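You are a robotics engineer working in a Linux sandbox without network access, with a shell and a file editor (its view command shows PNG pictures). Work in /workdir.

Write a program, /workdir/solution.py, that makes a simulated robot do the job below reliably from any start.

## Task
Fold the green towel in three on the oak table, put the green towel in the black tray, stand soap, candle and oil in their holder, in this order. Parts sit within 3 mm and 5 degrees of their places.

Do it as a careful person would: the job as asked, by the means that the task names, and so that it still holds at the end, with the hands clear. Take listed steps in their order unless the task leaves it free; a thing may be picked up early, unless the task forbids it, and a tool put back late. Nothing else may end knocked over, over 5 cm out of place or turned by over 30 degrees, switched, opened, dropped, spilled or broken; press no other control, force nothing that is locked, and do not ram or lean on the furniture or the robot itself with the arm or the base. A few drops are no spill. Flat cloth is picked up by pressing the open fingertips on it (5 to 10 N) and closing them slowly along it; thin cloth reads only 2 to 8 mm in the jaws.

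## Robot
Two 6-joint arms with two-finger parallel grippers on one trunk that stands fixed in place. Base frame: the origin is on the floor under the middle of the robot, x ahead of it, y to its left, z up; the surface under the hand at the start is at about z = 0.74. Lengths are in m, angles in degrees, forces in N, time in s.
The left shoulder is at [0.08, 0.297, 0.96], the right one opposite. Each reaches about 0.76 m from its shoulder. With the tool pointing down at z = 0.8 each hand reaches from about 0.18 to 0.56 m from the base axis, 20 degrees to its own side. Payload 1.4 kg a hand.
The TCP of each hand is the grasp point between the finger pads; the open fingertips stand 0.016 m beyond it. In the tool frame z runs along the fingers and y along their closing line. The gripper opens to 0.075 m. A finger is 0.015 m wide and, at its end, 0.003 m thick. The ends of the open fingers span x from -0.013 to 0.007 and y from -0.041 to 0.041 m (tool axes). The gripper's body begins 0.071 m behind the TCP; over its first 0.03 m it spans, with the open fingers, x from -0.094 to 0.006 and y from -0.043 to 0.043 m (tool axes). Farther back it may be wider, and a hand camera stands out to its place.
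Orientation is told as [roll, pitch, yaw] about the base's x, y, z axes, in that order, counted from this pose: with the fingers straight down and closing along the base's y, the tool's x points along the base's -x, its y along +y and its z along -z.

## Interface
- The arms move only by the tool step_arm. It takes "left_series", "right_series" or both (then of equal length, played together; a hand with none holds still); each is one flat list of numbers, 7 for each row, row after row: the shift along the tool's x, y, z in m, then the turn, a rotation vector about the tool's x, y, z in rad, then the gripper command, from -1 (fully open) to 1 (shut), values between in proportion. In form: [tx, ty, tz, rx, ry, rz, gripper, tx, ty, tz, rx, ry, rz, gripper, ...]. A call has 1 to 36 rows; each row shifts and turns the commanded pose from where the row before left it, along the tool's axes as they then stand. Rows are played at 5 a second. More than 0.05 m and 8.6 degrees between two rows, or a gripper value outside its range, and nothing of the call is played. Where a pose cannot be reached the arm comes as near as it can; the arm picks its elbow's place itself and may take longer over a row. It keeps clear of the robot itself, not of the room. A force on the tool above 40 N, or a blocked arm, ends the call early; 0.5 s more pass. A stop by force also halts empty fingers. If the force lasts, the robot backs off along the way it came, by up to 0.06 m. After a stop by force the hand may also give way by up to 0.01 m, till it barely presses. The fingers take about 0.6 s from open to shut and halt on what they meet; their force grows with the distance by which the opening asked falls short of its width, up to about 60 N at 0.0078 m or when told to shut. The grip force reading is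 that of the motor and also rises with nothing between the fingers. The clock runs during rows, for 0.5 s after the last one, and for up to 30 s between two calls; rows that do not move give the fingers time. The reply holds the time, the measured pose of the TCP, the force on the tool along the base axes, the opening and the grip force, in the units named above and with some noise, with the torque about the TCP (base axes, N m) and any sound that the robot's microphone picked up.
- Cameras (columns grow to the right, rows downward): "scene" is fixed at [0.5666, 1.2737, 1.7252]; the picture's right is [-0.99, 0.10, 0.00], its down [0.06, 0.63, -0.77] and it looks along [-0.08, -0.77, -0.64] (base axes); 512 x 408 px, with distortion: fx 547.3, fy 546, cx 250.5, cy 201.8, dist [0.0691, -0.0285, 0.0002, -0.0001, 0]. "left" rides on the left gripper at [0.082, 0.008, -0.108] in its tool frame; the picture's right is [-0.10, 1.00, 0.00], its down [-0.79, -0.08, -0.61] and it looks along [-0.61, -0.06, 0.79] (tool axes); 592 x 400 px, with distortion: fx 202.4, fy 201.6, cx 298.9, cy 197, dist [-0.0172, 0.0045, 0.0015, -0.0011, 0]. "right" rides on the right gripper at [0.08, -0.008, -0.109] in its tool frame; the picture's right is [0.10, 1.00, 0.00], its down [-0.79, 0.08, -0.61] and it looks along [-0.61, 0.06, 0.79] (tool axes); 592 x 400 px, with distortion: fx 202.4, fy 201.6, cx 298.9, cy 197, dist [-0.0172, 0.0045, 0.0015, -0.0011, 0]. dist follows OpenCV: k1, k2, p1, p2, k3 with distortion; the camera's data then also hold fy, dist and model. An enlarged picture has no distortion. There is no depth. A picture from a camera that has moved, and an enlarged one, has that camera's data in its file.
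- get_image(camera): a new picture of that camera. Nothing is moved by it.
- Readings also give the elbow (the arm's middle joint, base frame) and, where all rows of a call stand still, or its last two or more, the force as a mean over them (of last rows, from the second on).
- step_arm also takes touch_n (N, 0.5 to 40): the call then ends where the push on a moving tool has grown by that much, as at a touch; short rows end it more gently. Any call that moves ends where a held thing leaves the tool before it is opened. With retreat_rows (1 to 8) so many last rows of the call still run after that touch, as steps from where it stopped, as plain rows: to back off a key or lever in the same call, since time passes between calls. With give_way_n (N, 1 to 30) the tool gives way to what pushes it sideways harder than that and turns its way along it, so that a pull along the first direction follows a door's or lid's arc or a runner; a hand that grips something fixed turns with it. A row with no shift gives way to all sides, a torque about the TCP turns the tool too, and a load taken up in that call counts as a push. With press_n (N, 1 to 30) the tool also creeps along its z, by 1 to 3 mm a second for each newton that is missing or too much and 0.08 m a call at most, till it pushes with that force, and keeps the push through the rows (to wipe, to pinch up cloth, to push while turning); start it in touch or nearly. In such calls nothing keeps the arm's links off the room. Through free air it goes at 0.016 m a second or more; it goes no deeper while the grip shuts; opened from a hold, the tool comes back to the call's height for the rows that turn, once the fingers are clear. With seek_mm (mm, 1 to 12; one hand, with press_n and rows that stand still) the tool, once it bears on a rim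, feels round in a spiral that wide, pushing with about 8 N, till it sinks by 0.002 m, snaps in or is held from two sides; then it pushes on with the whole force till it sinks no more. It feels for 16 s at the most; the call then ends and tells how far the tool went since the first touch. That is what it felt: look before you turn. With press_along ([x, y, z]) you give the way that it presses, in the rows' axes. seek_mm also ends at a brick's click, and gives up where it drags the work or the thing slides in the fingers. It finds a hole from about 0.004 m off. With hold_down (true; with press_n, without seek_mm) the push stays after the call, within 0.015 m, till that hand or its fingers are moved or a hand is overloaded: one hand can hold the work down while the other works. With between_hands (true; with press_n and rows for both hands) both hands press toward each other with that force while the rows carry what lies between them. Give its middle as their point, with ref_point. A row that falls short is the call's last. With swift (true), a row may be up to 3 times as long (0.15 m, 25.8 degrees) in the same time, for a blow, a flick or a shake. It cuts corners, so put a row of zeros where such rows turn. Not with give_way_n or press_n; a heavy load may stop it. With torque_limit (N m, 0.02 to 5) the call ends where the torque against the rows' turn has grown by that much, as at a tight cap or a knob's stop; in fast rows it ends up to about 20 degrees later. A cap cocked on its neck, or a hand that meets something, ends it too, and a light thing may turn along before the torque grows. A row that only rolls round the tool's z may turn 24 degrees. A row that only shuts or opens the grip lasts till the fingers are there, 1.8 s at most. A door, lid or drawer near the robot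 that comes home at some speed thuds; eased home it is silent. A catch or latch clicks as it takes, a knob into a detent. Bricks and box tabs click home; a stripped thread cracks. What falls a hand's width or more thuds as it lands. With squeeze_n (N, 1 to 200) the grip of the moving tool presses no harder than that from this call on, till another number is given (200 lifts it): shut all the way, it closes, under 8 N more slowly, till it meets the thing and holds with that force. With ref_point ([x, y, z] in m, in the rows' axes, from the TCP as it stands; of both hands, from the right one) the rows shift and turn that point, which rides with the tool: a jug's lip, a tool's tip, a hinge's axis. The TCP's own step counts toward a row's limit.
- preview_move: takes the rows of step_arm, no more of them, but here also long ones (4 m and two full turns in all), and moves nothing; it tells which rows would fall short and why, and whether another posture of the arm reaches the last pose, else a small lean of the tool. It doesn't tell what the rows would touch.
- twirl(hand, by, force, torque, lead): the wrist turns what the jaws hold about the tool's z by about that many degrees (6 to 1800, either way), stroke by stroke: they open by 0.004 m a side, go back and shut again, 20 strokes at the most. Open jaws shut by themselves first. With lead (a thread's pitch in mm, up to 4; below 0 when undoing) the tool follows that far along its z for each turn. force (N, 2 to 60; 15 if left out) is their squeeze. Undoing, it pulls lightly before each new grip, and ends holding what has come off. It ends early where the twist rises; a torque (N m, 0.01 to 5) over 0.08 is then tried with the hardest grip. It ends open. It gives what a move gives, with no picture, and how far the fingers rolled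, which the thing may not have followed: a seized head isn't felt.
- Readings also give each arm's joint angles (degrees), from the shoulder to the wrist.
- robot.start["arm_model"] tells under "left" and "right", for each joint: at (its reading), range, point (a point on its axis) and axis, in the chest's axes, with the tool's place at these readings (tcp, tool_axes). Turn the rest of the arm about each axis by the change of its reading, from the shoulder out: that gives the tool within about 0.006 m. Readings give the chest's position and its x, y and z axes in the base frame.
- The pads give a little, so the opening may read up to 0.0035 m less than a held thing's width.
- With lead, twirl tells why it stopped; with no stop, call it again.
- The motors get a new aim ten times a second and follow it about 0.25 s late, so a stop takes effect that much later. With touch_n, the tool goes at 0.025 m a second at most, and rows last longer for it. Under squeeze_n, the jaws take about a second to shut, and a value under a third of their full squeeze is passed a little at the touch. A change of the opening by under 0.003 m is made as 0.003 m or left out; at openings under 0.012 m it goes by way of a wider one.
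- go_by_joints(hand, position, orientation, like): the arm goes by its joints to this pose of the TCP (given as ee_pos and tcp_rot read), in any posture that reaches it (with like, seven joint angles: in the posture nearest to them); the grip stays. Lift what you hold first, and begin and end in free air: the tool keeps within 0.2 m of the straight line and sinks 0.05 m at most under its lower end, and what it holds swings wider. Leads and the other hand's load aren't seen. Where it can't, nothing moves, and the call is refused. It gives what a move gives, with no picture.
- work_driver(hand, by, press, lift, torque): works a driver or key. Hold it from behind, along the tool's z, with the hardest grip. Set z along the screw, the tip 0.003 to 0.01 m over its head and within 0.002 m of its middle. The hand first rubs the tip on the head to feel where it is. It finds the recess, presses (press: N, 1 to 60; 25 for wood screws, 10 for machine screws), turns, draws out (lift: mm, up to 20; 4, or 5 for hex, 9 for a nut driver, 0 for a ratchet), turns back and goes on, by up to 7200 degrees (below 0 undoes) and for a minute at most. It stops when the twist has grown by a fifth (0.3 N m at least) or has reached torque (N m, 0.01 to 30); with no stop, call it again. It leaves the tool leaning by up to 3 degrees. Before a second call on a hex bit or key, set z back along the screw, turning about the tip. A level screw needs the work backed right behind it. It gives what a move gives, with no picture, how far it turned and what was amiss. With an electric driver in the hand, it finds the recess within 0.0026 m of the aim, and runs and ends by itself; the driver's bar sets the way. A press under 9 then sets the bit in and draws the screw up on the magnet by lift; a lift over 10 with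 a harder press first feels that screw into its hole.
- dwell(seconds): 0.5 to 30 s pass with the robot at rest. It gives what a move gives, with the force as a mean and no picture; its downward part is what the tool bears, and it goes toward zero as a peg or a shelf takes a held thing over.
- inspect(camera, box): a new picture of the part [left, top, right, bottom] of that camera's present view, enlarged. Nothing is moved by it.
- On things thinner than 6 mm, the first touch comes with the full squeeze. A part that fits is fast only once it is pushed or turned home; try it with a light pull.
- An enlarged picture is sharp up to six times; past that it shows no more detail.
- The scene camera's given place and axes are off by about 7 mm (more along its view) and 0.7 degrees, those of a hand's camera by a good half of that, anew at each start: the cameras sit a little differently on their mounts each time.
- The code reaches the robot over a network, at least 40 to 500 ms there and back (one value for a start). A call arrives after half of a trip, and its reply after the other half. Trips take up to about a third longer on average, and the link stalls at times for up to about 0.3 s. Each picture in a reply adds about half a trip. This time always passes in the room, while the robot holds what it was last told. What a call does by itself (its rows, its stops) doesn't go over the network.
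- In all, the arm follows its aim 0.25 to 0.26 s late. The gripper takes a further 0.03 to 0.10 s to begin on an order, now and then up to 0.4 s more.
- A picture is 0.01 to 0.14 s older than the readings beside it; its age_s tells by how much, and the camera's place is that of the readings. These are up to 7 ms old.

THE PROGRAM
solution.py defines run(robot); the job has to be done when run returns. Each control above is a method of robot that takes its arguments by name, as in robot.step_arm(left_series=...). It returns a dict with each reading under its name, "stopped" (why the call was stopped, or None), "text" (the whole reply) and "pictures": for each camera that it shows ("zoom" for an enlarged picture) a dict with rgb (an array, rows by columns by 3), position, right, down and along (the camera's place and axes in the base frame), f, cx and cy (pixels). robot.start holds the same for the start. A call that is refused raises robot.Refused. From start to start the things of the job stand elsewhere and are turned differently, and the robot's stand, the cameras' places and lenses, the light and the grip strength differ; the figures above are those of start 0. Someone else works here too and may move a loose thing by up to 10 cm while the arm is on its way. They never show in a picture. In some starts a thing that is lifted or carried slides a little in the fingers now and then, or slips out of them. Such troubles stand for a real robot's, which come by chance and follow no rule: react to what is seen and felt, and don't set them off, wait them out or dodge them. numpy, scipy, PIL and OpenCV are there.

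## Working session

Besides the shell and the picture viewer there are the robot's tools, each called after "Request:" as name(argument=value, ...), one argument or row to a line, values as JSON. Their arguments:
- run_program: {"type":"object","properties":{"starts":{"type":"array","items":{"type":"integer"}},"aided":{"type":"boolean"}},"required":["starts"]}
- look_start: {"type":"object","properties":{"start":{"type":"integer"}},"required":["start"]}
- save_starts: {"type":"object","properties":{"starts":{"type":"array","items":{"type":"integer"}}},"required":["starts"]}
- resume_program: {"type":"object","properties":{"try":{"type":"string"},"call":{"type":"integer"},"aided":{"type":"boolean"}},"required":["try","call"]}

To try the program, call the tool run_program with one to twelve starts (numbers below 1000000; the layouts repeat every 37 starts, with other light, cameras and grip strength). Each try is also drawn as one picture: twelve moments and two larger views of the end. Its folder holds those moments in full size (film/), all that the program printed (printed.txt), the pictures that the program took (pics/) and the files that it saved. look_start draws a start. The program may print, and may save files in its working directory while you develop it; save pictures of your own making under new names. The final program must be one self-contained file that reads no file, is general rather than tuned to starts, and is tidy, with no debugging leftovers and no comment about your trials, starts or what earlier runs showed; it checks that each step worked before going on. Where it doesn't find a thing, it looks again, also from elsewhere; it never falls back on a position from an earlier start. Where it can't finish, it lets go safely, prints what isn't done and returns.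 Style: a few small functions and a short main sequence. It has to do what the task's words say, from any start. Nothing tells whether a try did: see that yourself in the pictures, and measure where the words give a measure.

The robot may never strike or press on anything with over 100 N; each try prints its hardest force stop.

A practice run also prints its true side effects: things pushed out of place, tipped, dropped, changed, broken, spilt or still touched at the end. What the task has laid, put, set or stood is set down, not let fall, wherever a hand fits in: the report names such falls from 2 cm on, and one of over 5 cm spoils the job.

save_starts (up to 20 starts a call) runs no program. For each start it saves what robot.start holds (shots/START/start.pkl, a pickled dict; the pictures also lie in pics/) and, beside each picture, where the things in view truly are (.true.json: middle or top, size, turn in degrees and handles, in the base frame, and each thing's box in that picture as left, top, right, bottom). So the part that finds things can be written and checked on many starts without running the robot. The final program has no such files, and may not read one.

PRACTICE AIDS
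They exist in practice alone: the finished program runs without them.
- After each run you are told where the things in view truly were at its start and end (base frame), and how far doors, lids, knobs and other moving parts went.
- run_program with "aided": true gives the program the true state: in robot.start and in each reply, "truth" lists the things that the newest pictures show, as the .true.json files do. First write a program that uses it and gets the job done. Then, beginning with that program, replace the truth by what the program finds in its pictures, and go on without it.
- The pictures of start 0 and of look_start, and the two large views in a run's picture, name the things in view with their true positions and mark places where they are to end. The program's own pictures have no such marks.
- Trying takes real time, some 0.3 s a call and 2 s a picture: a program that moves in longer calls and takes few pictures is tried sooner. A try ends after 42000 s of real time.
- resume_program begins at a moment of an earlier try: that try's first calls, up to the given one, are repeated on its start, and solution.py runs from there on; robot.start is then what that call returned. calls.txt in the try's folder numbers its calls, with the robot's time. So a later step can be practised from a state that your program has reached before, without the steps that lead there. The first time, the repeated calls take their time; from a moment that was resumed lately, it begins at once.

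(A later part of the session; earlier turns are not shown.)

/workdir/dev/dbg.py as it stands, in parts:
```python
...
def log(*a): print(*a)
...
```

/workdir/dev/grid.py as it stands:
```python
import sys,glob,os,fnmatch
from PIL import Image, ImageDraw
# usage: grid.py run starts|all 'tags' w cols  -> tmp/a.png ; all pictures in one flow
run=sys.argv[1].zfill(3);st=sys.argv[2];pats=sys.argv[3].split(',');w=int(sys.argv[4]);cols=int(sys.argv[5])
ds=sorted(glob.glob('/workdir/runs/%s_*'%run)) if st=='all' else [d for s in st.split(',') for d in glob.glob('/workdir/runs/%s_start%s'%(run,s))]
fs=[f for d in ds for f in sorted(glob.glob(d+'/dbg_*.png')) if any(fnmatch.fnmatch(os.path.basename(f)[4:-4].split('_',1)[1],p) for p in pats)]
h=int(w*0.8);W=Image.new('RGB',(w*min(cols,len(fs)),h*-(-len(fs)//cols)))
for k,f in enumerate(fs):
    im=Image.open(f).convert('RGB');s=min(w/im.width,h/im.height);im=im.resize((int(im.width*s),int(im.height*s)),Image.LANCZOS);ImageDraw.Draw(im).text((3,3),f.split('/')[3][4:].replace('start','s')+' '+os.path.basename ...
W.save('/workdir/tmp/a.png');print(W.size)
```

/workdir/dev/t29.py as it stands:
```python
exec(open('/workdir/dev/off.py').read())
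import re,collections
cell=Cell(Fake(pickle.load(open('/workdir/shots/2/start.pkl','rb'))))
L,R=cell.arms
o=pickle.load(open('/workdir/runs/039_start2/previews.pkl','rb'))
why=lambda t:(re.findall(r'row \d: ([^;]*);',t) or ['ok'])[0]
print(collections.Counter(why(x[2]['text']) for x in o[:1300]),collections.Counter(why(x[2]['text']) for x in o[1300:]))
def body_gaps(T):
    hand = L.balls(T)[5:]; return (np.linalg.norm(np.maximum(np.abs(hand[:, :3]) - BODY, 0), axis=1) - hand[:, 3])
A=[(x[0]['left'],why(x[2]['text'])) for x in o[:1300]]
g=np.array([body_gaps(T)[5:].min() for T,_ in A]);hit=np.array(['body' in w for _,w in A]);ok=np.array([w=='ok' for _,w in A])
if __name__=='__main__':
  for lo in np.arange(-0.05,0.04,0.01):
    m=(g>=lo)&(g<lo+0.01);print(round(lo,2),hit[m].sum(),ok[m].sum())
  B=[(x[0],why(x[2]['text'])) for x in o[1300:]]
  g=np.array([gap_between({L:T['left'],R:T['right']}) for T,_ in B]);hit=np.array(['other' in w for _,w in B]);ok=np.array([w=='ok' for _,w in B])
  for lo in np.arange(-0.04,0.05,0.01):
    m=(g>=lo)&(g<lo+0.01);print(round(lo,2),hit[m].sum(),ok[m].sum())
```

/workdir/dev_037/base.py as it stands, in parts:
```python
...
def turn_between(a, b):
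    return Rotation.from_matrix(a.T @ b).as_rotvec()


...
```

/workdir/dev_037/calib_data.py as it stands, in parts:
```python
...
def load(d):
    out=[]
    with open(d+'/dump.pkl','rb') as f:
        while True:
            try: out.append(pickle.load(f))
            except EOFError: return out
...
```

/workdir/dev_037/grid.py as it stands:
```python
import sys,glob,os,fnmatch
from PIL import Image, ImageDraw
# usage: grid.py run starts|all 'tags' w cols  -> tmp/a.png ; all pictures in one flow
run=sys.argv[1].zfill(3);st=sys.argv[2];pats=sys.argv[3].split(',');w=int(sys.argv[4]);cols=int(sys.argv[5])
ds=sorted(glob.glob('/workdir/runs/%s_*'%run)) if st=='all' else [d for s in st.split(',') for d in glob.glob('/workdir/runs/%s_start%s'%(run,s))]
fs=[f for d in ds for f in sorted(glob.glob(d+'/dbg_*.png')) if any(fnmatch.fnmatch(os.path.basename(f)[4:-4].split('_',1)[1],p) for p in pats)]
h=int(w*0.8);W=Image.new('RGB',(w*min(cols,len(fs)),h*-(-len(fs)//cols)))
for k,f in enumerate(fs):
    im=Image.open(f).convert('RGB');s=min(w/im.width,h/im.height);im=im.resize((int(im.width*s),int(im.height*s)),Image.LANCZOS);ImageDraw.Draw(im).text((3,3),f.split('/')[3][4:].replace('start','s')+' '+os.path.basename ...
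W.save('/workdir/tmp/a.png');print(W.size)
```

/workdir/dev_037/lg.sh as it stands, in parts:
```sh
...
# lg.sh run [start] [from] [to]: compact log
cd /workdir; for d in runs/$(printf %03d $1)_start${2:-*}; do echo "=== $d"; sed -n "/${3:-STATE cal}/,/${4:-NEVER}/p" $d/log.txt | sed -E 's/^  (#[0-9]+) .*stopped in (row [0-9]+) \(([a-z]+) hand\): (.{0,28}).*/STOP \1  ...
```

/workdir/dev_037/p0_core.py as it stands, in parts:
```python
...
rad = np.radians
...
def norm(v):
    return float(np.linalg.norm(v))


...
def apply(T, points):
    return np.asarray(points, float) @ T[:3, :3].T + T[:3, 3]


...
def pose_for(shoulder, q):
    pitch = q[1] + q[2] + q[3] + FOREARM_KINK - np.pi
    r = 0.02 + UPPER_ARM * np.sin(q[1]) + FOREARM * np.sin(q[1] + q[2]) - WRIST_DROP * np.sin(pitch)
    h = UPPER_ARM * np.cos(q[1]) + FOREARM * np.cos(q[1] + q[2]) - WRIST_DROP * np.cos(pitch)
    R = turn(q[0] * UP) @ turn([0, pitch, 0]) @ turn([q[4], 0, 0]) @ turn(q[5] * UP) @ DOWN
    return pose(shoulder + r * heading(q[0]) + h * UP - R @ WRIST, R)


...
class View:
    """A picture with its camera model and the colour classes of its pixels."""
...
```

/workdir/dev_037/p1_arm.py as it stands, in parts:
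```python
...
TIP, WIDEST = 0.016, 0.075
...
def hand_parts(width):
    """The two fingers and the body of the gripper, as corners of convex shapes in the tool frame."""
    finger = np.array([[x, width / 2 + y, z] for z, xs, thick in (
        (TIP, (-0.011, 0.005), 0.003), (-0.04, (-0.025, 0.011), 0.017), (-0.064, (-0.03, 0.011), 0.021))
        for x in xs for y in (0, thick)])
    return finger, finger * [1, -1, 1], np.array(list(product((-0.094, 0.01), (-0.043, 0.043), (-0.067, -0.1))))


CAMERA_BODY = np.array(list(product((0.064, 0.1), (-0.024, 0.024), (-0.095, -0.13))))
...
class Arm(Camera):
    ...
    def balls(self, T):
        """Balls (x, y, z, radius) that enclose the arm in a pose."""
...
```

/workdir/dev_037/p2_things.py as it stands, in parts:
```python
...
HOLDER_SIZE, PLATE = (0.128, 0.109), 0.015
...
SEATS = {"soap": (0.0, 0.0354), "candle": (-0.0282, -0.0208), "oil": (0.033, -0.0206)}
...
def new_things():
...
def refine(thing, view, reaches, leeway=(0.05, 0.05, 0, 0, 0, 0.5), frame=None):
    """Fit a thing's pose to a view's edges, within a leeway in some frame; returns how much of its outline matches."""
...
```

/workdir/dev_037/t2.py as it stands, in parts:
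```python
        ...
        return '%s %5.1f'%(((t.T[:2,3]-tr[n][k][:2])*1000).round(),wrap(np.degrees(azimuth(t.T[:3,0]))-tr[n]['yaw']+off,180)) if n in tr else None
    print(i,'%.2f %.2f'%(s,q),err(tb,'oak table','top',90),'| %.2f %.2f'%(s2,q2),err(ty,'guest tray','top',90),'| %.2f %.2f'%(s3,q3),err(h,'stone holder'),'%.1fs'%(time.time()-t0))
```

```bash
cd /workdir && cat > dev/t30.py <<'E'
__name__='x';exec(open('/workdir/dev/t29.py').read())
SK=np.vstack([np.linspace(a,b,4) for p in hand_parts(WIDEST)+(CAMERA_BODY,) for a,b in __import__('itertools').combinations(p,2) if 0.03<norm(a-b)]);print(len(SK))
SK=np.unique((SK/0.004).round()*0.004,axis=0);print(len(SK))
P=np.array([apply(T,SK) for T,_ in A]);Bl=np.array([L.balls(T) for T,_ in A])
sd=lambda d:np.linalg.norm(np.maximum(d,0),axis=-1)+np.minimum(d.max(-1),0)
def gap(p):
    x,y,z,r=p
    return np.minimum((np.abs(P)-[x,y,z]).max(2),np.maximum(np.linalg.norm(np.abs(P[...,:2])-[0.06,0.3],axis=2)-r,P[...,2]-1.02)).min(1)
f=lambda p:np.logaddexp(0,np.where(hit,1,-1)*gap(p)/0.002).sum()
r=optimize.minimize(f,[0.15,0.4,0.845,0.045],method='Nelder-Mead',options=dict(maxfev=200));print(r.x,r.fun)
g=gap(r.x)
for lo in np.arange(-0.012,0.02,0.004):
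    m=(g>=lo)&(g<lo+0.004);print(round(lo,3),hit[m].sum(),ok[m].sum())
for i in np.where(hit&(g>0.007))[0]: print(g[i].round(3),A[i][0][:3,3],A[i][0][:3,2],A[i][0][:3,0],o[i][2]['text'][28:42])
E
python dev/t30.py | tail -22
```

```text
0.0 19 33
0.004 10 46
0.008 4 42
0.012 5 51
0.016 2 62
0.013 [0.232 0.218 0.824] [ 0.284 -0.032 -0.958] [-0.876  0.397 -0.273] row 3 (row 3: 
0.008 [ 0.304 -0.143  0.784] [ 0.831 -0.23  -0.506] [0.315 0.945 0.087] row 3 (row 3: 
0.021 [0.33  0.315 0.767] [ 0.474 -0.419 -0.774] [-0.729  0.306 -0.613] row 3 (row 3: 
0.008 [0.235 0.003 0.796] [-0.023 -0.053 -0.998] [ 0.472  0.88  -0.058] row 3 (row 3: 
0.025 [0.259 0.096 0.814] [-0.048 -0.543 -0.839] [ 0.816  0.463 -0.346] row 3 (row 3: 
0.011 [0.257 0.195 0.757] [-0.084  0.027 -0.996] [ 0.541  0.84  -0.023] row 3 (row 3: 
0.013 [0.226 0.4   0.756] [-0.213  0.081 -0.974] [ 0.204 -0.971 -0.125] row 3 (row 3: 
0.012 [0.248 0.377 0.81 ] [ 0.113  0.113 -0.987] [ 0.562 -0.826 -0.031] row 3 (row 3: 
0.014 [ 0.239 -0.139  0.765] [-0.152 -0.244 -0.958] [ 0.327  0.902 -0.281] row 3 (row 3: 
0.025 [ 0.329 -0.073  0.771] [ 0.828 -0.076 -0.556] [0.508 0.521 0.686] row 3 (row 3: 
0.018 [0.154 0.174 1.002] [ 0.169 -0.829 -0.534] [-0.963 -0.254  0.089] row 3 (row 3: 
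0.007 [0.271 0.001 0.813] [ 0.18  -0.065 -0.981] [0.888 0.441 0.134] row 3 (row 3: 
0.014 [0.231 0.061 0.811] [-0.069  0.202 -0.977] [0.695 0.713 0.098] row 3 (row 3: 
0.015 [ 0.25  -0.079  0.823] [ 0.193 -0.057 -0.98 ] [0.931 0.325 0.165] row 3 (row 3: 
0.01 [ 0.211 -0.021  0.798] [-0.405 -0.61  -0.681] [ 0.779  0.16  -0.606] row 3 (row 3: 
0.009 [0.241 0.413 0.892] [ 0.509  0.26  -0.82 ] [-0.514 -0.673 -0.532] row 3 (row 3: 
0.019 [ 0.239 -0.019  0.77 ] [-0.21  -0.748 -0.629] [ 0.473  0.485 -0.735] row 3 (row 3: 
```

```bash
cd /workdir && cat > dev/t30.py <<'E'
__name__='x';exec(open('/workdir/dev/t29.py').read())
Ts=np.array([T for T,_ in A])
U=np.array([u for u in product(np.linspace(0,1,4),repeat=3) if sum(v in (0,1) for v in u)>=2])
def skin(p):
    lo_hi=[([p[4],-p[5],p[6]],[p[7],p[5],p[8]]),([p[9],-p[10],p[11]],[p[12],p[10],p[13]]),([-0.044-p[14],-p[14],-0.19],[-0.044+p[14],p[14],-0.1])]
    f=hand_parts(p[15])[0];f=np.vstack([np.linspace(f[i],f[i+4],3) for i in range(8)])
    return np.vstack([np.add(a,U*np.subtract(b,a)) for a,b in lo_hi]+[f,f*[1,-1,1]])
def gap(p):
    x,y,z,r=p[:4];P=skin(p)@Ts[:,:3,:3].transpose(0,2,1)+Ts[:,None,:3,3]
    return np.minimum((np.abs(P)-[x,y,z]).max(2),np.maximum(np.linalg.norm(np.abs(P[...,:2])-[0.06,0.3],axis=2)-r,P[...,2]-1.02)).min(1)
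p0=np.array([0.155,0.41,0.85,0.045,-0.094,0.043,-0.1,0.01,-0.067,0.064,0.024,-0.13,0.1,-0.095,0.025,0.06])
f=lambda x:np.logaddexp(0,np.where(hit,1,-1)*gap(p0+0.01*x)/0.002).sum()+0.5*x@x
r=optimize.minimize(f,0*p0,method='L-BFGS-B',options=dict(maxiter=40,eps=0.02));p=p0+0.01*r.x;print(p,r.fun)
g=gap(p)
for lo in np.arange(-0.012,0.02,0.004):
    m=(g>=lo)&(g<lo+0.004);print(round(lo,3),hit[m].sum(),ok[m].sum())
for i in np.where(hit&(g>0.007))[0]: print(g[i].round(3),A[i][0][:3,3],A[i][0][:3,2],A[i][0][:3,0],o[i][2]['text'][28:42])
E
python dev/t30.py | tail -16
```

```text
Counter({'ok': 940, "the arm would meet the robot's body": 358, 'the arm would meet the other arm': 2}) Counter({'ok': 736, 'the arm would meet the other arm': 162, "the arm would meet the robot's body": 2})
[ 0.162  0.431  0.864  0.054 -0.086  0.062 -0.079  0.009 -0.047  0.065  0.008 -0.135  0.096 -0.112  0.017  0.071] 107.05153041640042
-0.012 38 0
-0.008 37 0
-0.004 29 16
0.0 11 35
0.004 4 45
0.008 1 45
0.012 1 61
0.016 0 53
0.007 [0.232 0.218 0.824] [ 0.284 -0.032 -0.958] [-0.876  0.397 -0.273] row 3 (row 3: 
0.03 [0.33  0.315 0.767] [ 0.474 -0.419 -0.774] [-0.729  0.306 -0.613] row 3 (row 3: 
0.01 [0.236 0.197 0.818] [ 0.08  -0.776 -0.626] [-0.462  0.528 -0.713] row 3 (row 3: 
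0.013 [0.154 0.174 1.002] [ 0.169 -0.829 -0.534] [-0.963 -0.254  0.089] row 3 (row 3: 
```

```bash
cd /workdir && grep -A12 -m1 "^TROUBLE" runs/038_start22/log.txt | sed 's/out of reach, approached as far as the arm can//' | cut -c1-330; grep -v "^  #" runs/038_start22/log.txt | sed -n '/^LANE/,/^TROUBLE/p' | grep -v "^pick\|^load\|STATE" | head -14; python dev/grid.py 38 22 'heap,trail,diag,fail' 370 4
```

```text
TROUBLE a hand did not get where it was sent
  #140 t=254/761 L4 [ 0.578 -0.046  0.797] w74.9 F[ 0 -1  1] R4 [ 0.426 -0.163  0.946] w74.9 F[-3 -2 -1]    
FAILED a hand did not get where it was sent ['do_towel', 'fold_towel', 'spread_out', 'take_short_edge', 'flap_tip', 'look_down', 'travel', 'move']
  #141 t=255/765 L4 [ 0.578 -0.046  0.797] w74.9 F[ 1 -1  0] R4 [ 0.426 -0.163  0.946] w74.9 F[-3 -1 -1] {'squeeze_n': 200}   
STATE fail call 141
  #142 t=256/769 L35 [ 0.577 -0.045  0.87 ] w74.9 F[-2  0 -3] R35 [ 0.426 -0.163  0.946] w74.9 F[-3  0 -1]   ['left hand : row 2 (row 2: the arm would meet the other arm; short by 0.012 m and 0.0 degrees)'] [[38.4, 58.4, 0.0, 51.1, 42.0, 92.9, -105.0], [23.5, 32.4, 0.0, 70.1, 73.0, 92.7, -16.4]]
TROUBLE a hand did not get where it was sent
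  #145 t=258/773 L4 [ 0.577 -0.045  0.87 ] w74.9 F[ 0  0 -1] R4 [ 0.426 -0.163  0.946] w74.9 F[-3 -1 -1]    
FAILED a hand did not get where it was sent ['do_towel', 'fold_towel', 'spread_out', 'take_short_edge', 'draw_out', 'fetch_heap', 'find_towel', 'park', 'travel', 'move']
  #146 t=260/774 L4 [ 0.577 -0.045  0.87 ] w74.9 F[ 1  0 -2] R4 [ 0.426 -0.163  0.946] w74.9 F[-4 -1 -1] {'squeeze_n': 200}   
STATE fail call 146
  #147 t=261/775 L33 [ 0.576 -0.045  0.882] w74.9 F[ 0  0 -1] R33 [ 0.427 -0.163  0.946] w74.9 F[-4  0 -1]   ['left hand : row 1 (row 1: the arm would meet the other arm; short by 0.032 m and 2.0 degrees)'] [[38.5, 56.7, 0.0, 51.9, 41.8, 93.0, -105.0], [23.5, 32.7, 0.0, 69.6, 73.1, 92.7, -16.4]]
TROUBLE a hand did not get where it was sent
LANE [ 0.34 -0.09] 0
ASIDE candle left [0.383 0.134] [0.44 0.2 ] tilt 0
ASIDE oil left [0.49  0.088] [0.44 0.28] tilt 0
SLIDE right [ 0.538 -0.252] [0.4 0. ] 0.027
P r 0 4.7 t 0 w 0 r:c2@28
END [ 0.46 -0.03] -124 0.32 [-3 -1 -3]
P l 0 4.3 t 8 w -30 l:c1@27 r:c2@27
S 442 l:c1@26 r:c2@17
FLAP 0.147
OFF 0.065
OFF 0.065
TROUBLE a hand did not get where it was sent
(1480, 592)
```

View /workdir/tmp/a.png

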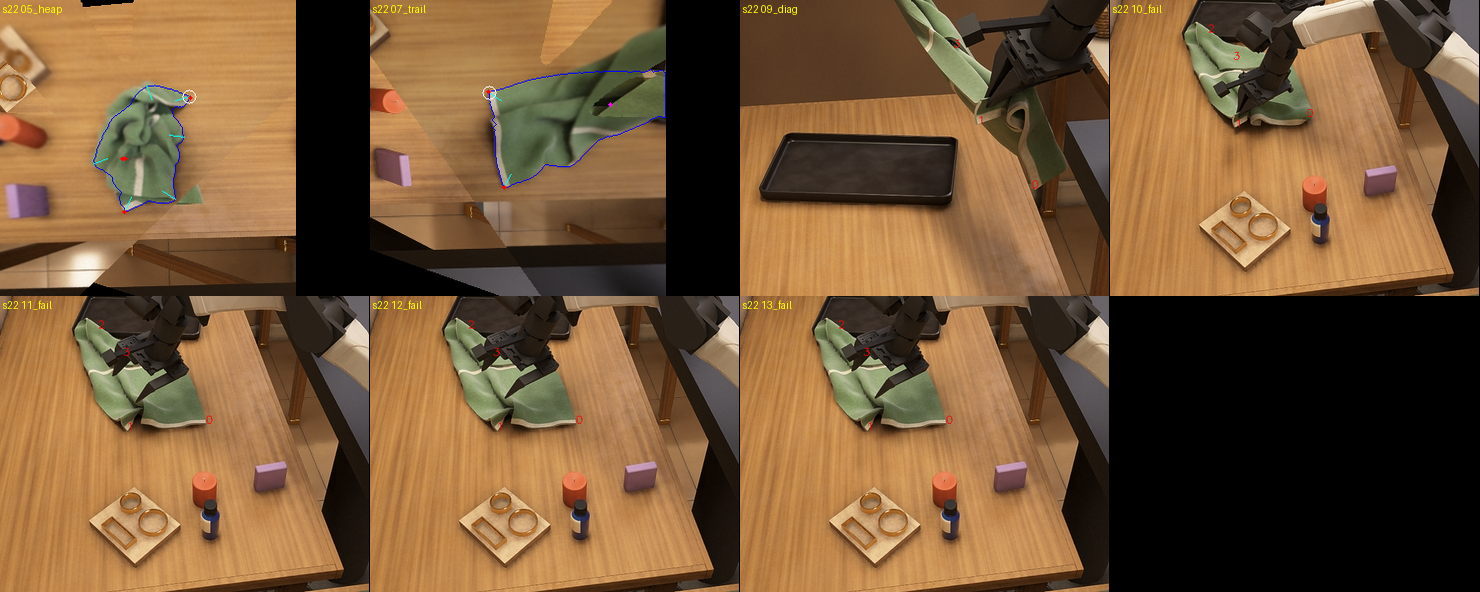

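```bash
cd /workdir && cat > dev/t30.py <<'E'
__name__='x';exec(open('/workdir/dev/t29.py').read())
old=pickle.load(open('/workdir/runs/019_start24/previews.pkl','rb'))[350:]
B=[(x[0],why(x[2]['text']),x[2]['text']) for x in o[1300:]+old];B=[b for b in B if b[1]=='ok' or ('other' in b[1] and 'row 2' not in b[2])]
fk=lambda a,j:pose_for(a.shoulder,rad([-j[0]*a.side,j[1],j[3]-13.76,j[4],(j[5]-90)*a.side,j[6]*a.side]))
B.append(({'left':fk(L,[38.4, 58.4, 0.0, 51.1, 42.0, 92.9, -105.0]),'right':fk(R,[23.5, 32.4, 0.0, 70.1, 73.0, 92.7, -16.4])},'other',''));print(B[-1][0]['right'][:3,3])
N=['u']*5+['f']*5+['motor','wrist','body','fing','tcp','stalk','cam']
for T,w,t in B:
    a,b=L.balls(T['left']),R.balls(T['right']);d=np.linalg.norm(a[:,None,:3]-b[:,:3],axis=-1)-a[:,None,3]-b[:,3]
    if w!='ok' and (d.min()>0.014 or not t):
        print(*['%s%d-%s%d %d'%(N[i],i,N[j],j,1000*d[i,j]) for i,j in zip(*np.unravel_index(np.argsort(d,None)[:3],d.shape))],sep=', ')
E
python dev/t30.py | tail -26
```

```text
Counter({'ok': 940, "the arm would meet the robot's body": 358, 'the arm would meet the other arm': 2}) Counter({'ok': 736, 'the arm would meet the other arm': 162, "the arm would meet the robot's body": 2})
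[ 0.426 -0.163  0.946]
f9-body12 24, motor10-body12 26, motor10-fing13 34
f5-body12 25, u4-body12 29, u4-motor10 36
motor10-fing13 14, f9-body12 18, motor10-body12 24
f9-body12 23, f8-body12 30, f9-motor10 42
f5-motor10 33, f6-motor10 39, u4-motor10 46
body12-tcp14 19, f9-body12 31, body12-fing13 33
f8-body12 15, f7-body12 22, f9-body12 27
f9-body12 15, f9-fing13 25, wrist11-tcp14 29
f9-body12 21, motor10-tcp14 30, motor10-fing13 32
f9-body12 26, f8-motor10 27, f8-body12 28
f8-body12 14, f7-body12 19, f7-motor10 28
motor10-body12 -8, motor10-motor10 6, wrist11-body12 7
```

```bash
cd /workdir && grep -v "^  #" runs/038_start18/log.txt | sed -n '/^LANE/,/^FAILED persist/p' | grep -v "^pick\|^load\|STATE\|FAILED" | cut -c1-170; python dev/grid.py 38 18 'heap,trail,flaps,open' 300 5
```

```text
LANE [ 0.3  -0.26] 0
ASIDE oil left [0.367 0.06 ] [0.4  0.08] tilt 0
ASIDE candle left [ 0.323 -0.025] [0.48 0.16] tilt 5
SLIDE right [ 0.411 -0.333] [ 0.324 -0.113] 0.026
P r 0 3.2 t 0 w -15 r:c2@30
END [ 0.39 -0.19] -118 0.3 [-1  1 -1]
TROUBLE a corner of the towel is out of reach
P r 0 4.3 t 0 w 0 r:c2@34
END [ 0.31 -0.04] -124 0.41 [-21  84   1]
P l 0 4.0 t 0 w -45 l:c0@53 r:c2@34
S 472 l:c0@108 r:c2@34
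FLAP 0.181
P r 0 5.4 t 4 w 45 l:c0@90 r:c1@33
S 213 l:c0@107 r:c1@31
S 221 l:c0@108 r:c1@30
HANG [[187, 28, 85], [177, -53, 177], [138, 80, 386], [172, -113, 482]]
STRIPE [0.133 0.   ] -11 [ 0.066 -0.006  0.1   -0.12 ] [[3, 43, 3], [20, -96, 3], [244, 41, 3], [345, -77, 3]]
TROUBLE the towel does not lie flat
SLIDE right [ 0.453 -0.238] [ 0.324 -0.113] 0.024
P r 0 3.2 t 0 w 0 r:c3@41
END [ 0.25 -0.18] -102 0.34 [ 4 46  1]
P l 0 12.2 t 16 w -30 l:c0@23 r:c3@40
S 402 l:c0@75 r:c3@41
FLAP 0.107
TROUBLE no second corner of the towel lies open
SLIDE right [ 0.505 -0.328] [ 0.324 -0.113] 0.027
SLIDE right [ 0.402 -0.224] [ 0.324 -0.113] 0.022
SLIDE right [ 0.383 -0.202] [ 0.324 -0.113] 0.023
P r 0 6.5 t 0 w 0 r:c3@18
END [ 0.47 -0.08] -126 0.41 [33  1  1]
P l 0 7.9 t 28 w -45 l:c0@47 r:c3@18
S 405 l:c0@73 r:c3@19
FLAP 0.147
P r 0 6.5 t 28 w 45 l:c0@90 r:c1@39
S 131 l:c0@88 r:c1@39
S 156 l:c0@90 r:c1@40
HANG [[173, -29, 130], [191, -78, 96], [107, 16, 428], [133, -86, 477]]
TROUBLE the towel does not lie open
(1500, 720)
```

View /workdir/tmp/a.png

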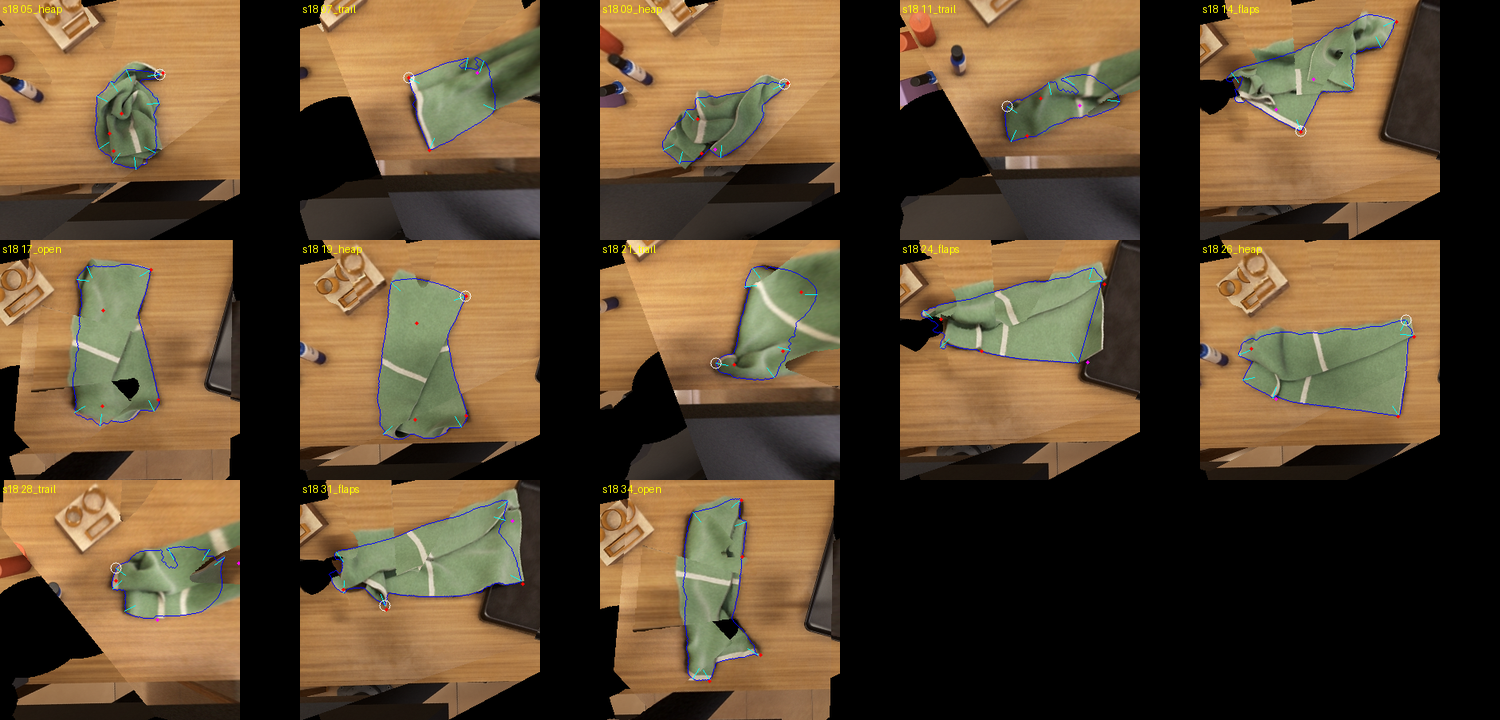

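```bash
cd /workdir && sed -n '/^PLAN soap/,$p' runs/038_start2/log.txt | grep -v "^examine\|STATE" | awk '/^PLAN candle/{n++} n==1||!/^  #/' | sed "s/'press_along.*//; s/np.float64//g" | tr -s ' ' | grep -v "L[23] " | head -48 | cut -c1-140 | paste -sd'|'
```

```text
PLAN soap left tilt 0 0.018 0.89|pick 1.0 [-0.5 2.5]|load 1.0 sunk 1.2 true [ 0.4 0.6 -0.2 -0.8]|holder 1.0 [-0.6 1.8] true [ 0.6 1.6 0. -0.2]|tap [ 0.1 0.2 19.4] [-0.5 0. -0.3]|SEATED 1.0 0.5 ('soap', array([-0.3, 0.7]), (0.016), (0.0))|PLAN candle left tilt 0 0.046 1.77| #198 t=394/804 L28 [ 0.219 -0.08 0.857] w75.0 F[-1 3 0] |pick 1.0 [0.2 0.9]| #201 t=396/810 L4 [ 0.223 -0.079 0.805] w70.9 F[-1 -1 1] ["left hand out of reach, approached as far as the arm can: row 4 (row 4: the arm | #205 t=407/827 L19 [0.473 0.185 0.831] w44.7 F[-5 -1 -1] |load 0.96 sunk 22.4 true [ 0.5 4.9 24. 0. ]|holder 0.17 [9. 0.3] true [ -2.3 -32.5 0. 2.4]| #210 t=414/844 L19 [ 0.223 -0.072 0.816] w25.2 F[ 1 -3 -1] stopped in row 19 (left hand): the held thing left the tool; the commanded pose |FAILED a move was stopped: stopped in row 19 (left hand): the held thing left the tool; the commanded pose is now the measured one ['step', | #211 t=417/847 L4 [ 0.224 -0.073 0.817] w75.0 F[-1 2 0] R4 [ 0.015 -0.523 1.025] w75.0 F[1 1 0] {'squeeze_n': 200} | #212 t=423/857 L26 [0.026 0.543 1.031] w75.0 F[-1 1 3] | #216 t=431/868 R22 [ 0.246 -0.097 0.941] w75.0 F[-1 -1 -1] | #220 t=438/881 L17 [0.367 0.222 0.943] w75.0 F[-2 1 0] |PLAN candle left tilt 0 0.046 1.79|pick 0.98 [ 0.6 -0.7]|load 0.99 sunk -1.0 true [-1. 0.7 -0.3 0. ]|holder 0.56 [11.9 4.1] true [ 9.5 -28.5 0. -1. ]|tap [-0.2 -0.2 19. ] [ 0.5 -0.8 10.9]|tap [-0.6 0.1 19.3] [-1. 0.8 10.8]|tap [ 2.5 -0.3 18.8] [ 2.5 -0.3 10.4]|tap [ 1.6 1.7 18.8] [ 1.3 2. 10.5]|tap [-0.3 2.1 18.6]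 [-0.1 1.8 10.5]|tap [-2.1 0.2 19.6] [-2.6 0.6 10.4]|tap [-0.9 -2.3 18.4] [-1.2 -2. 10.2]|tap [ 1.7 -2.1 19.2] [ 1.5 -1.6 10.4]|tap [ 4.7 -0.3 19.1] [ 3.3 0. 10.6]|tap [ 4.3 2.3 18.5] [ 4.6 2.2 10.5]|tap [ 0.4 4. 19. ] [ 0.6 3.9 10.2]|tap [-1.3 4.1 19.5] [-0.9 4. 10.5]|tap [-2.8 2.4 20.6] [-2.8 2.6 10.6]|tap [-3.9 0. 18.9] [-4.3 -0.1 10.3]|tap [-3.8 -2.4 18.2] [-4.4 -1.6 10.4]|tap [-1.2 -4.5 18. ] [-1.5 -3.5 10.4]|tap [ 1.4 -4.9 18.6] [ 1.6 -5.3 10.3]|tap [ 3.4 -2.2 18.8] [ 2.2 -1.8 10.1]|load 1.0 sunk -0.9 true [-1.4 2.3 -0.2 0. ]|FAILED the item does not go into its seat ['step', 'stand_in_holder', 'feel_in']|PLAN candle left tilt 5 0.046 1.79|pick 1.0 [ 1. -0.9]|load 1.0 sunk 5.7 true [ 0.6 -0.1 6. 0. ]|holder 0.3 [ 0.5 -0.6] true [ 10.1 -29.1 0. -0.2]|load 1.0 sunk 5.8 true [-0.6 1.9 5.4 0. ]
```

```bash
cd /workdir && python dev/grid.py 38 2 'held,seat' 300 5 && python - <<'E'
from PIL import Image
im=Image.open('/workdir/tmp/a.png');im.crop((0,0,1500,480)).save('/workdir/tmp/a.png')
E
```

```text
(1500, 1440)
```

View /workdir/tmp/a.png

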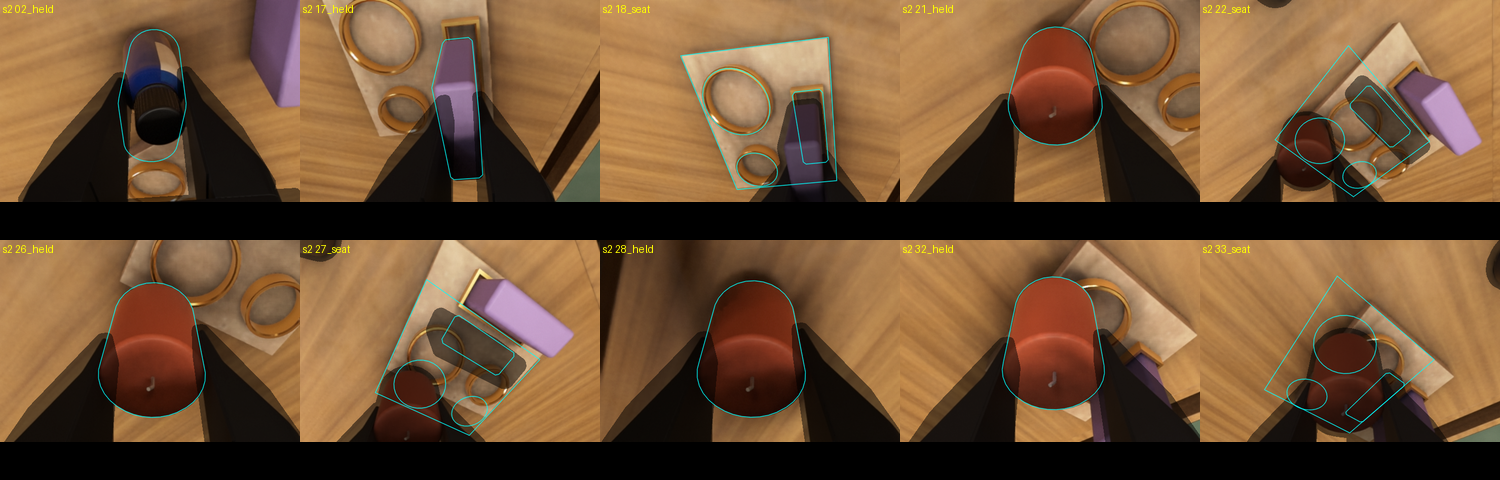

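```bash
cd /workdir && cat > dev/t31.py <<'E'
exec(open('/workdir/dev/off.py').read())
import re
def views(d):
    out=[]
    with open(d+'/views.pkl','rb') as f:
        while True:
            try: out.append(pickle.load(f))
            except EOFError: return out
def mk(e):
    v=View.__new__(View);v.rgb=e['rgb'].astype(np.float32)/255;v.size=np.array(v.rgb.shape[1::-1]);v.T=v.stated=e['T'];v.f=e['f'];v.c=e['c'];v.dist=np.zeros(5);v.hand=e['hand']
    v.hidden=np.unpackbits(e['hidden'])[:v.rgb.size//3].reshape(v.rgb.shape[:2])>0
    th=new_things()
    for k,T in e['things'].items(): th[k].T=T
    return v,th
def cases(pat):
  for d in sorted(glob.glob('/workdir/runs/%s_start*'%pat)):
    if not glob.glob(d+'/views.pkl'): continue
    V=views(d);parts=re.split(r'\nholder ',open(d+'/log.txt').read())[1:]
    for i,p in zip([i for i,e in enumerate(V) if e['tag']=='seat'],parts):
        taps=[np.array(t.split(),float) for t in re.findall(r'\ntap \[[^]]*\] \[([^]]*)\]',p.split('PLAN')[0])]
        if taps and 'SEATED' in p.split('PLAN')[0]: yield d[14:].replace('_start','s'),V[i-1],V[i],taps
if __name__=='__main__':
  E=[]
  for d,h,s,taps in cases('03[78]'):
    v,th=mk(h);it=th[h['name']];T0=it.T
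    a=refine(it,v,(0.012,0.006,0.003,0.0015),(0.002,0.002,0.003,0,0,0.02*(it.name=='soap')));di=1000*(it.T-T0)[:3,3];yi=np.degrees(turn_between(T0,it.T))[2]
    v,th=mk(s);H=th['holder'];T0=H.T
    b=refine(H,v,(0.006,0.003,0.0015),(0.003,0.003,0.003,0,0,0.03));P=[*SEATS[it.name],PLATE];dh=1000*(apply(H.T,P)-apply(T0,P))
    E.append(np.r_[taps[-1],taps[-1]-(dh-di)])
    print(d,it.name[:4],len(taps),'%.2f %.2f'%(a,b),di.round(1),dh.round(1),'pred',(dh-di).round(1),'was',taps[-1],round(yi,1))
  print(np.sqrt(np.mean(np.square(E),0)),np.median(np.abs(E),0))
E
python dev/t31.py
```

```text
037s0 soap 1 1.00 0.90 [-0.2  0.5 -0.4] [ 0.5  0.4 -1. ] pred [ 0.7 -0.  -0.6] was [ 0.4  0.3 -2.4] 0.4
037s0 cand 1 1.00 0.99 [-1.3  0.4  0.7] [ 0.1 -0.2 -0.7] pred [ 1.4 -0.6 -1.3] was [ 0.2 -0.2 -1.8] 0.0
037s0 oil 1 0.67 1.00 [ 2.6 -0.3  1.2] [ 0.4 -0.1 -0.8] pred [-2.2  0.2 -2. ] was [-1.5  0.2 -0.8] 0.0
037s4 soap 1 1.00 0.86 [-0.5  0.4  0.6] [ 6.  -3.4 -3.8] pred [ 6.5 -3.9 -4.4] was [ 1.7 -1.3  4.6] -0.8
037s4 soap 1 0.28 0.79 [1.3 0.4 0.1] [ 5.3 -2.9 -2.7] pred [ 4.  -3.3 -2.9] was [  2.2  -1.3 -12.5] -0.8
037s4 soap 1 0.45 0.85 [-3.1  3.2  0.3] [ 5.2 -2.8 -3.1] pred [ 8.4 -6.  -3.4] was [  1.6  -1.4 -15.3] 0.2
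037s4 cand 1 1.00 0.68 [-0.1  0.8 -0.1] [ 0.6 -0.7 -0.7] pred [ 0.7 -1.5 -0.5] was [ 3.4 -3.3  4.7] 0.0
037s4 oil 1 0.68 0.98 [0.  0.5 0. ] [ 1.6 -0.9 -2.8] pred [ 1.6 -1.4 -2.8] was [ 3.4 -3.8 -5.3] 0.0
037s4 oil 1 0.91 0.99 [-16.3   4.8  13. ] [ 2.4 -0.5 -2.3] pred [ 18.8  -5.3 -15.3] was [ 6.7 -2.  -1.7] 0.0
038s1 soap 1 1.00 0.70 [ 1.2  1.7 -0.2] [-0.   0.1 -0.1] pred [-1.2 -1.6  0.1] was [ 0.5  0.9 -1.2] -0.5
038s1 cand 1 0.95 1.00 [-0.4  0.1  0.3] [ 0.1 -0.1 -0.4] pred [ 0.5 -0.2 -0.7] was [-0.1  0.  -0.2] 0.0
038s1 oil 1 0.94 1.00 [ 4.3  2.3 -1.9] [ 0.1  0.1 -0.3] pred [-4.2 -2.2  1.6] was [-0.9 -0.3 -0.2] 0.0
038s11 soap 10 1.00 1.00 [ 0.  -0.3 -2.2] [-0.  -0.   0.1] pred [-0.1  0.3  2.3] was [6.4 1.9 6.2] -0.6
038s14 soap 2 1.00 0.97 [-0.2  0.3 -0.5] [-0.3  0.2  1. ] pred [-0.1 -0.1  1.6] was [-0.1 -0.7  0.5] 0.4
038s14 cand 1 0.68 0.99 [0.6 1.  1.2] [0.2 0.1 0.7] pred [-0.4 -0.9 -0.5] was [-0.1 -0.8  0.4] 0.0
038s14 oil 1 0.81 1.00 [ 0.2 -1.9 -1.2] [0.  0.1 0.5] pred [-0.1  2.   1.7] was [ 0.2 -0.6  0.3] 0.0
038s18 soap 1 0.99 0.82 [ 1.4 -2.8 -0.4] [ 0.9 -0.7 -0.6] pred [-0.5  2.1 -0.2] was [ 1.9 -1.  -1.2] -0.0
038s18 cand 6 0.57 0.81 [-0.9 -0.4  0.2] [-0.1  0.3  0.3] pred [0.8 0.7 0.1] was [-1.4  0.4  5.2] 0.0
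038s18 oil 2 0.80 0.75 [ 5.5  2.6 -0.3] [ 0.2  0.2 -0.3] pred [-5.3 -2.4 -0. ] was [ 0.2 -0.1 -0.9] 0.0
038s2 soap 1 1.00 0.99 [ 0.5  1.1 -2.1] [ 0.4 -0.5 -1.9] pred [-0.2 -1.6  0.2] was [-0.5  0.  -0.3] 0.7
038s20 soap 3 1.00 1.00 [-1.  -0.4  0. ] [ 0.7  0.4 -1.3] pred [ 1.7  0.8 -1.3] was [ 1.1  0.5 -1.4] -0.2
038s20 cand 1 0.98 0.90 [-0.2  0.4 -0.1] [ 0.2  0.1 -0.7] pred [ 0.4 -0.2 -0.6] was [-0.2  0.8 -1.2] 0.0
038s20 oil 1 0.79 1.00 [ 4.1 -2.7 -2. ] [ 0.2 -0.4 -1.1] pred [-3.9  2.2  0.9] was [-1.1  0.4 -0.7] 0.0
038s21 soap 1 1.00 0.82 [ 0.6 -0.3  0.5] [ 2.2  0.  -1.2] pred [ 1.5  0.3 -1.6] was [ 1.   1.3 -3.2] 0.3
038s21 cand 1 1.00 0.83 [-1.6 -0.5 -6.4] [-0.   0.  -0.1] pred [1.6 0.5 6.3] was [ 1.5  0.7 -4.5] 0.0
038s21 oil 1 0.84 0.90 [ 4.2  2.  -1.8] [ 0.8  0.1 -1.6] pred [-3.4 -1.9  0.3] was [ 0.2  0.8 -2.9] 0.0
038s22 soap 1 1.00 0.76 [-0.3  0.4 -0.6] [ 1.5  0.9 -2. ] pred [ 1.8  0.6 -1.5] was [ 1.1 -0.3 -1.7] -0.1
038s22 cand 1 0.94 0.98 [0.2 0.5 0.1] [ 0.6 -0.1 -1.6] pred [ 0.4 -0.6 -1.7] was [ 0.   0.4 -0.3] 0.0
038s22 oil 2 0.78 1.00 [ 5.6 -0.2 -2.9] [ 0.4  0.5 -1.8] pred [-5.2  0.6  1.1] was [-1.1  0.4 -1.2] 0.0
038s5 soap 2 1.00 0.65 [ 1.6 -0.3 -1.2] [-2.1 -0.1  1. ] pred [-3.7  0.2  2.2] was [-1.6 -0.3  0.1] 0.1
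038s5 cand 2 0.95 0.94 [-0.6 -0.5  0.1] [-0.3 -0.2  0.6] pred [0.3 0.3 0.5] was [ 0.6 -0.1 -0. ] 0.0
038s5 oil 6 0.63 0.75 [9.9 3.4 0.2] [-2.2 -0.3  1.8] pred [-12.2  -3.7   1.6] was [-0.9  1.6  0.1] 0.0
038s6 soap 1 1.00 0.95 [0.5 0.6 0.5] [-0.3 -0.3  1.2] pred [-0.8 -0.9  0.6] was [-0.4  0.5 -0.1] 0.0
038s6 cand 1 0.98 1.00 [-1.   0.4  2.5] [ 0.1 -0.1  1.6] pred [ 1.1 -0.5 -0.9] was [-0.2 -0.3  0.4] 0.0
038s6 oil 1 0.93 1.00 [ 2.2 -2.  -0.2] [-0.6  0.6  1.8] pred [-2.8  2.6  2. ] was [-0.6  0.3  0.4] 0.0
038s9 cand 2 1.00 0.79 [-1.6 -0.1  0.7] [-2.   0.3  1.7] pred [-0.5  0.4  1. ] was [ 1.4 -0.7 -0.8] 0.0
[1.994 1.177 4.056 3.757 1.969 4.548] [0.95  0.55  1.2   1.746 1.245 1.545]
```

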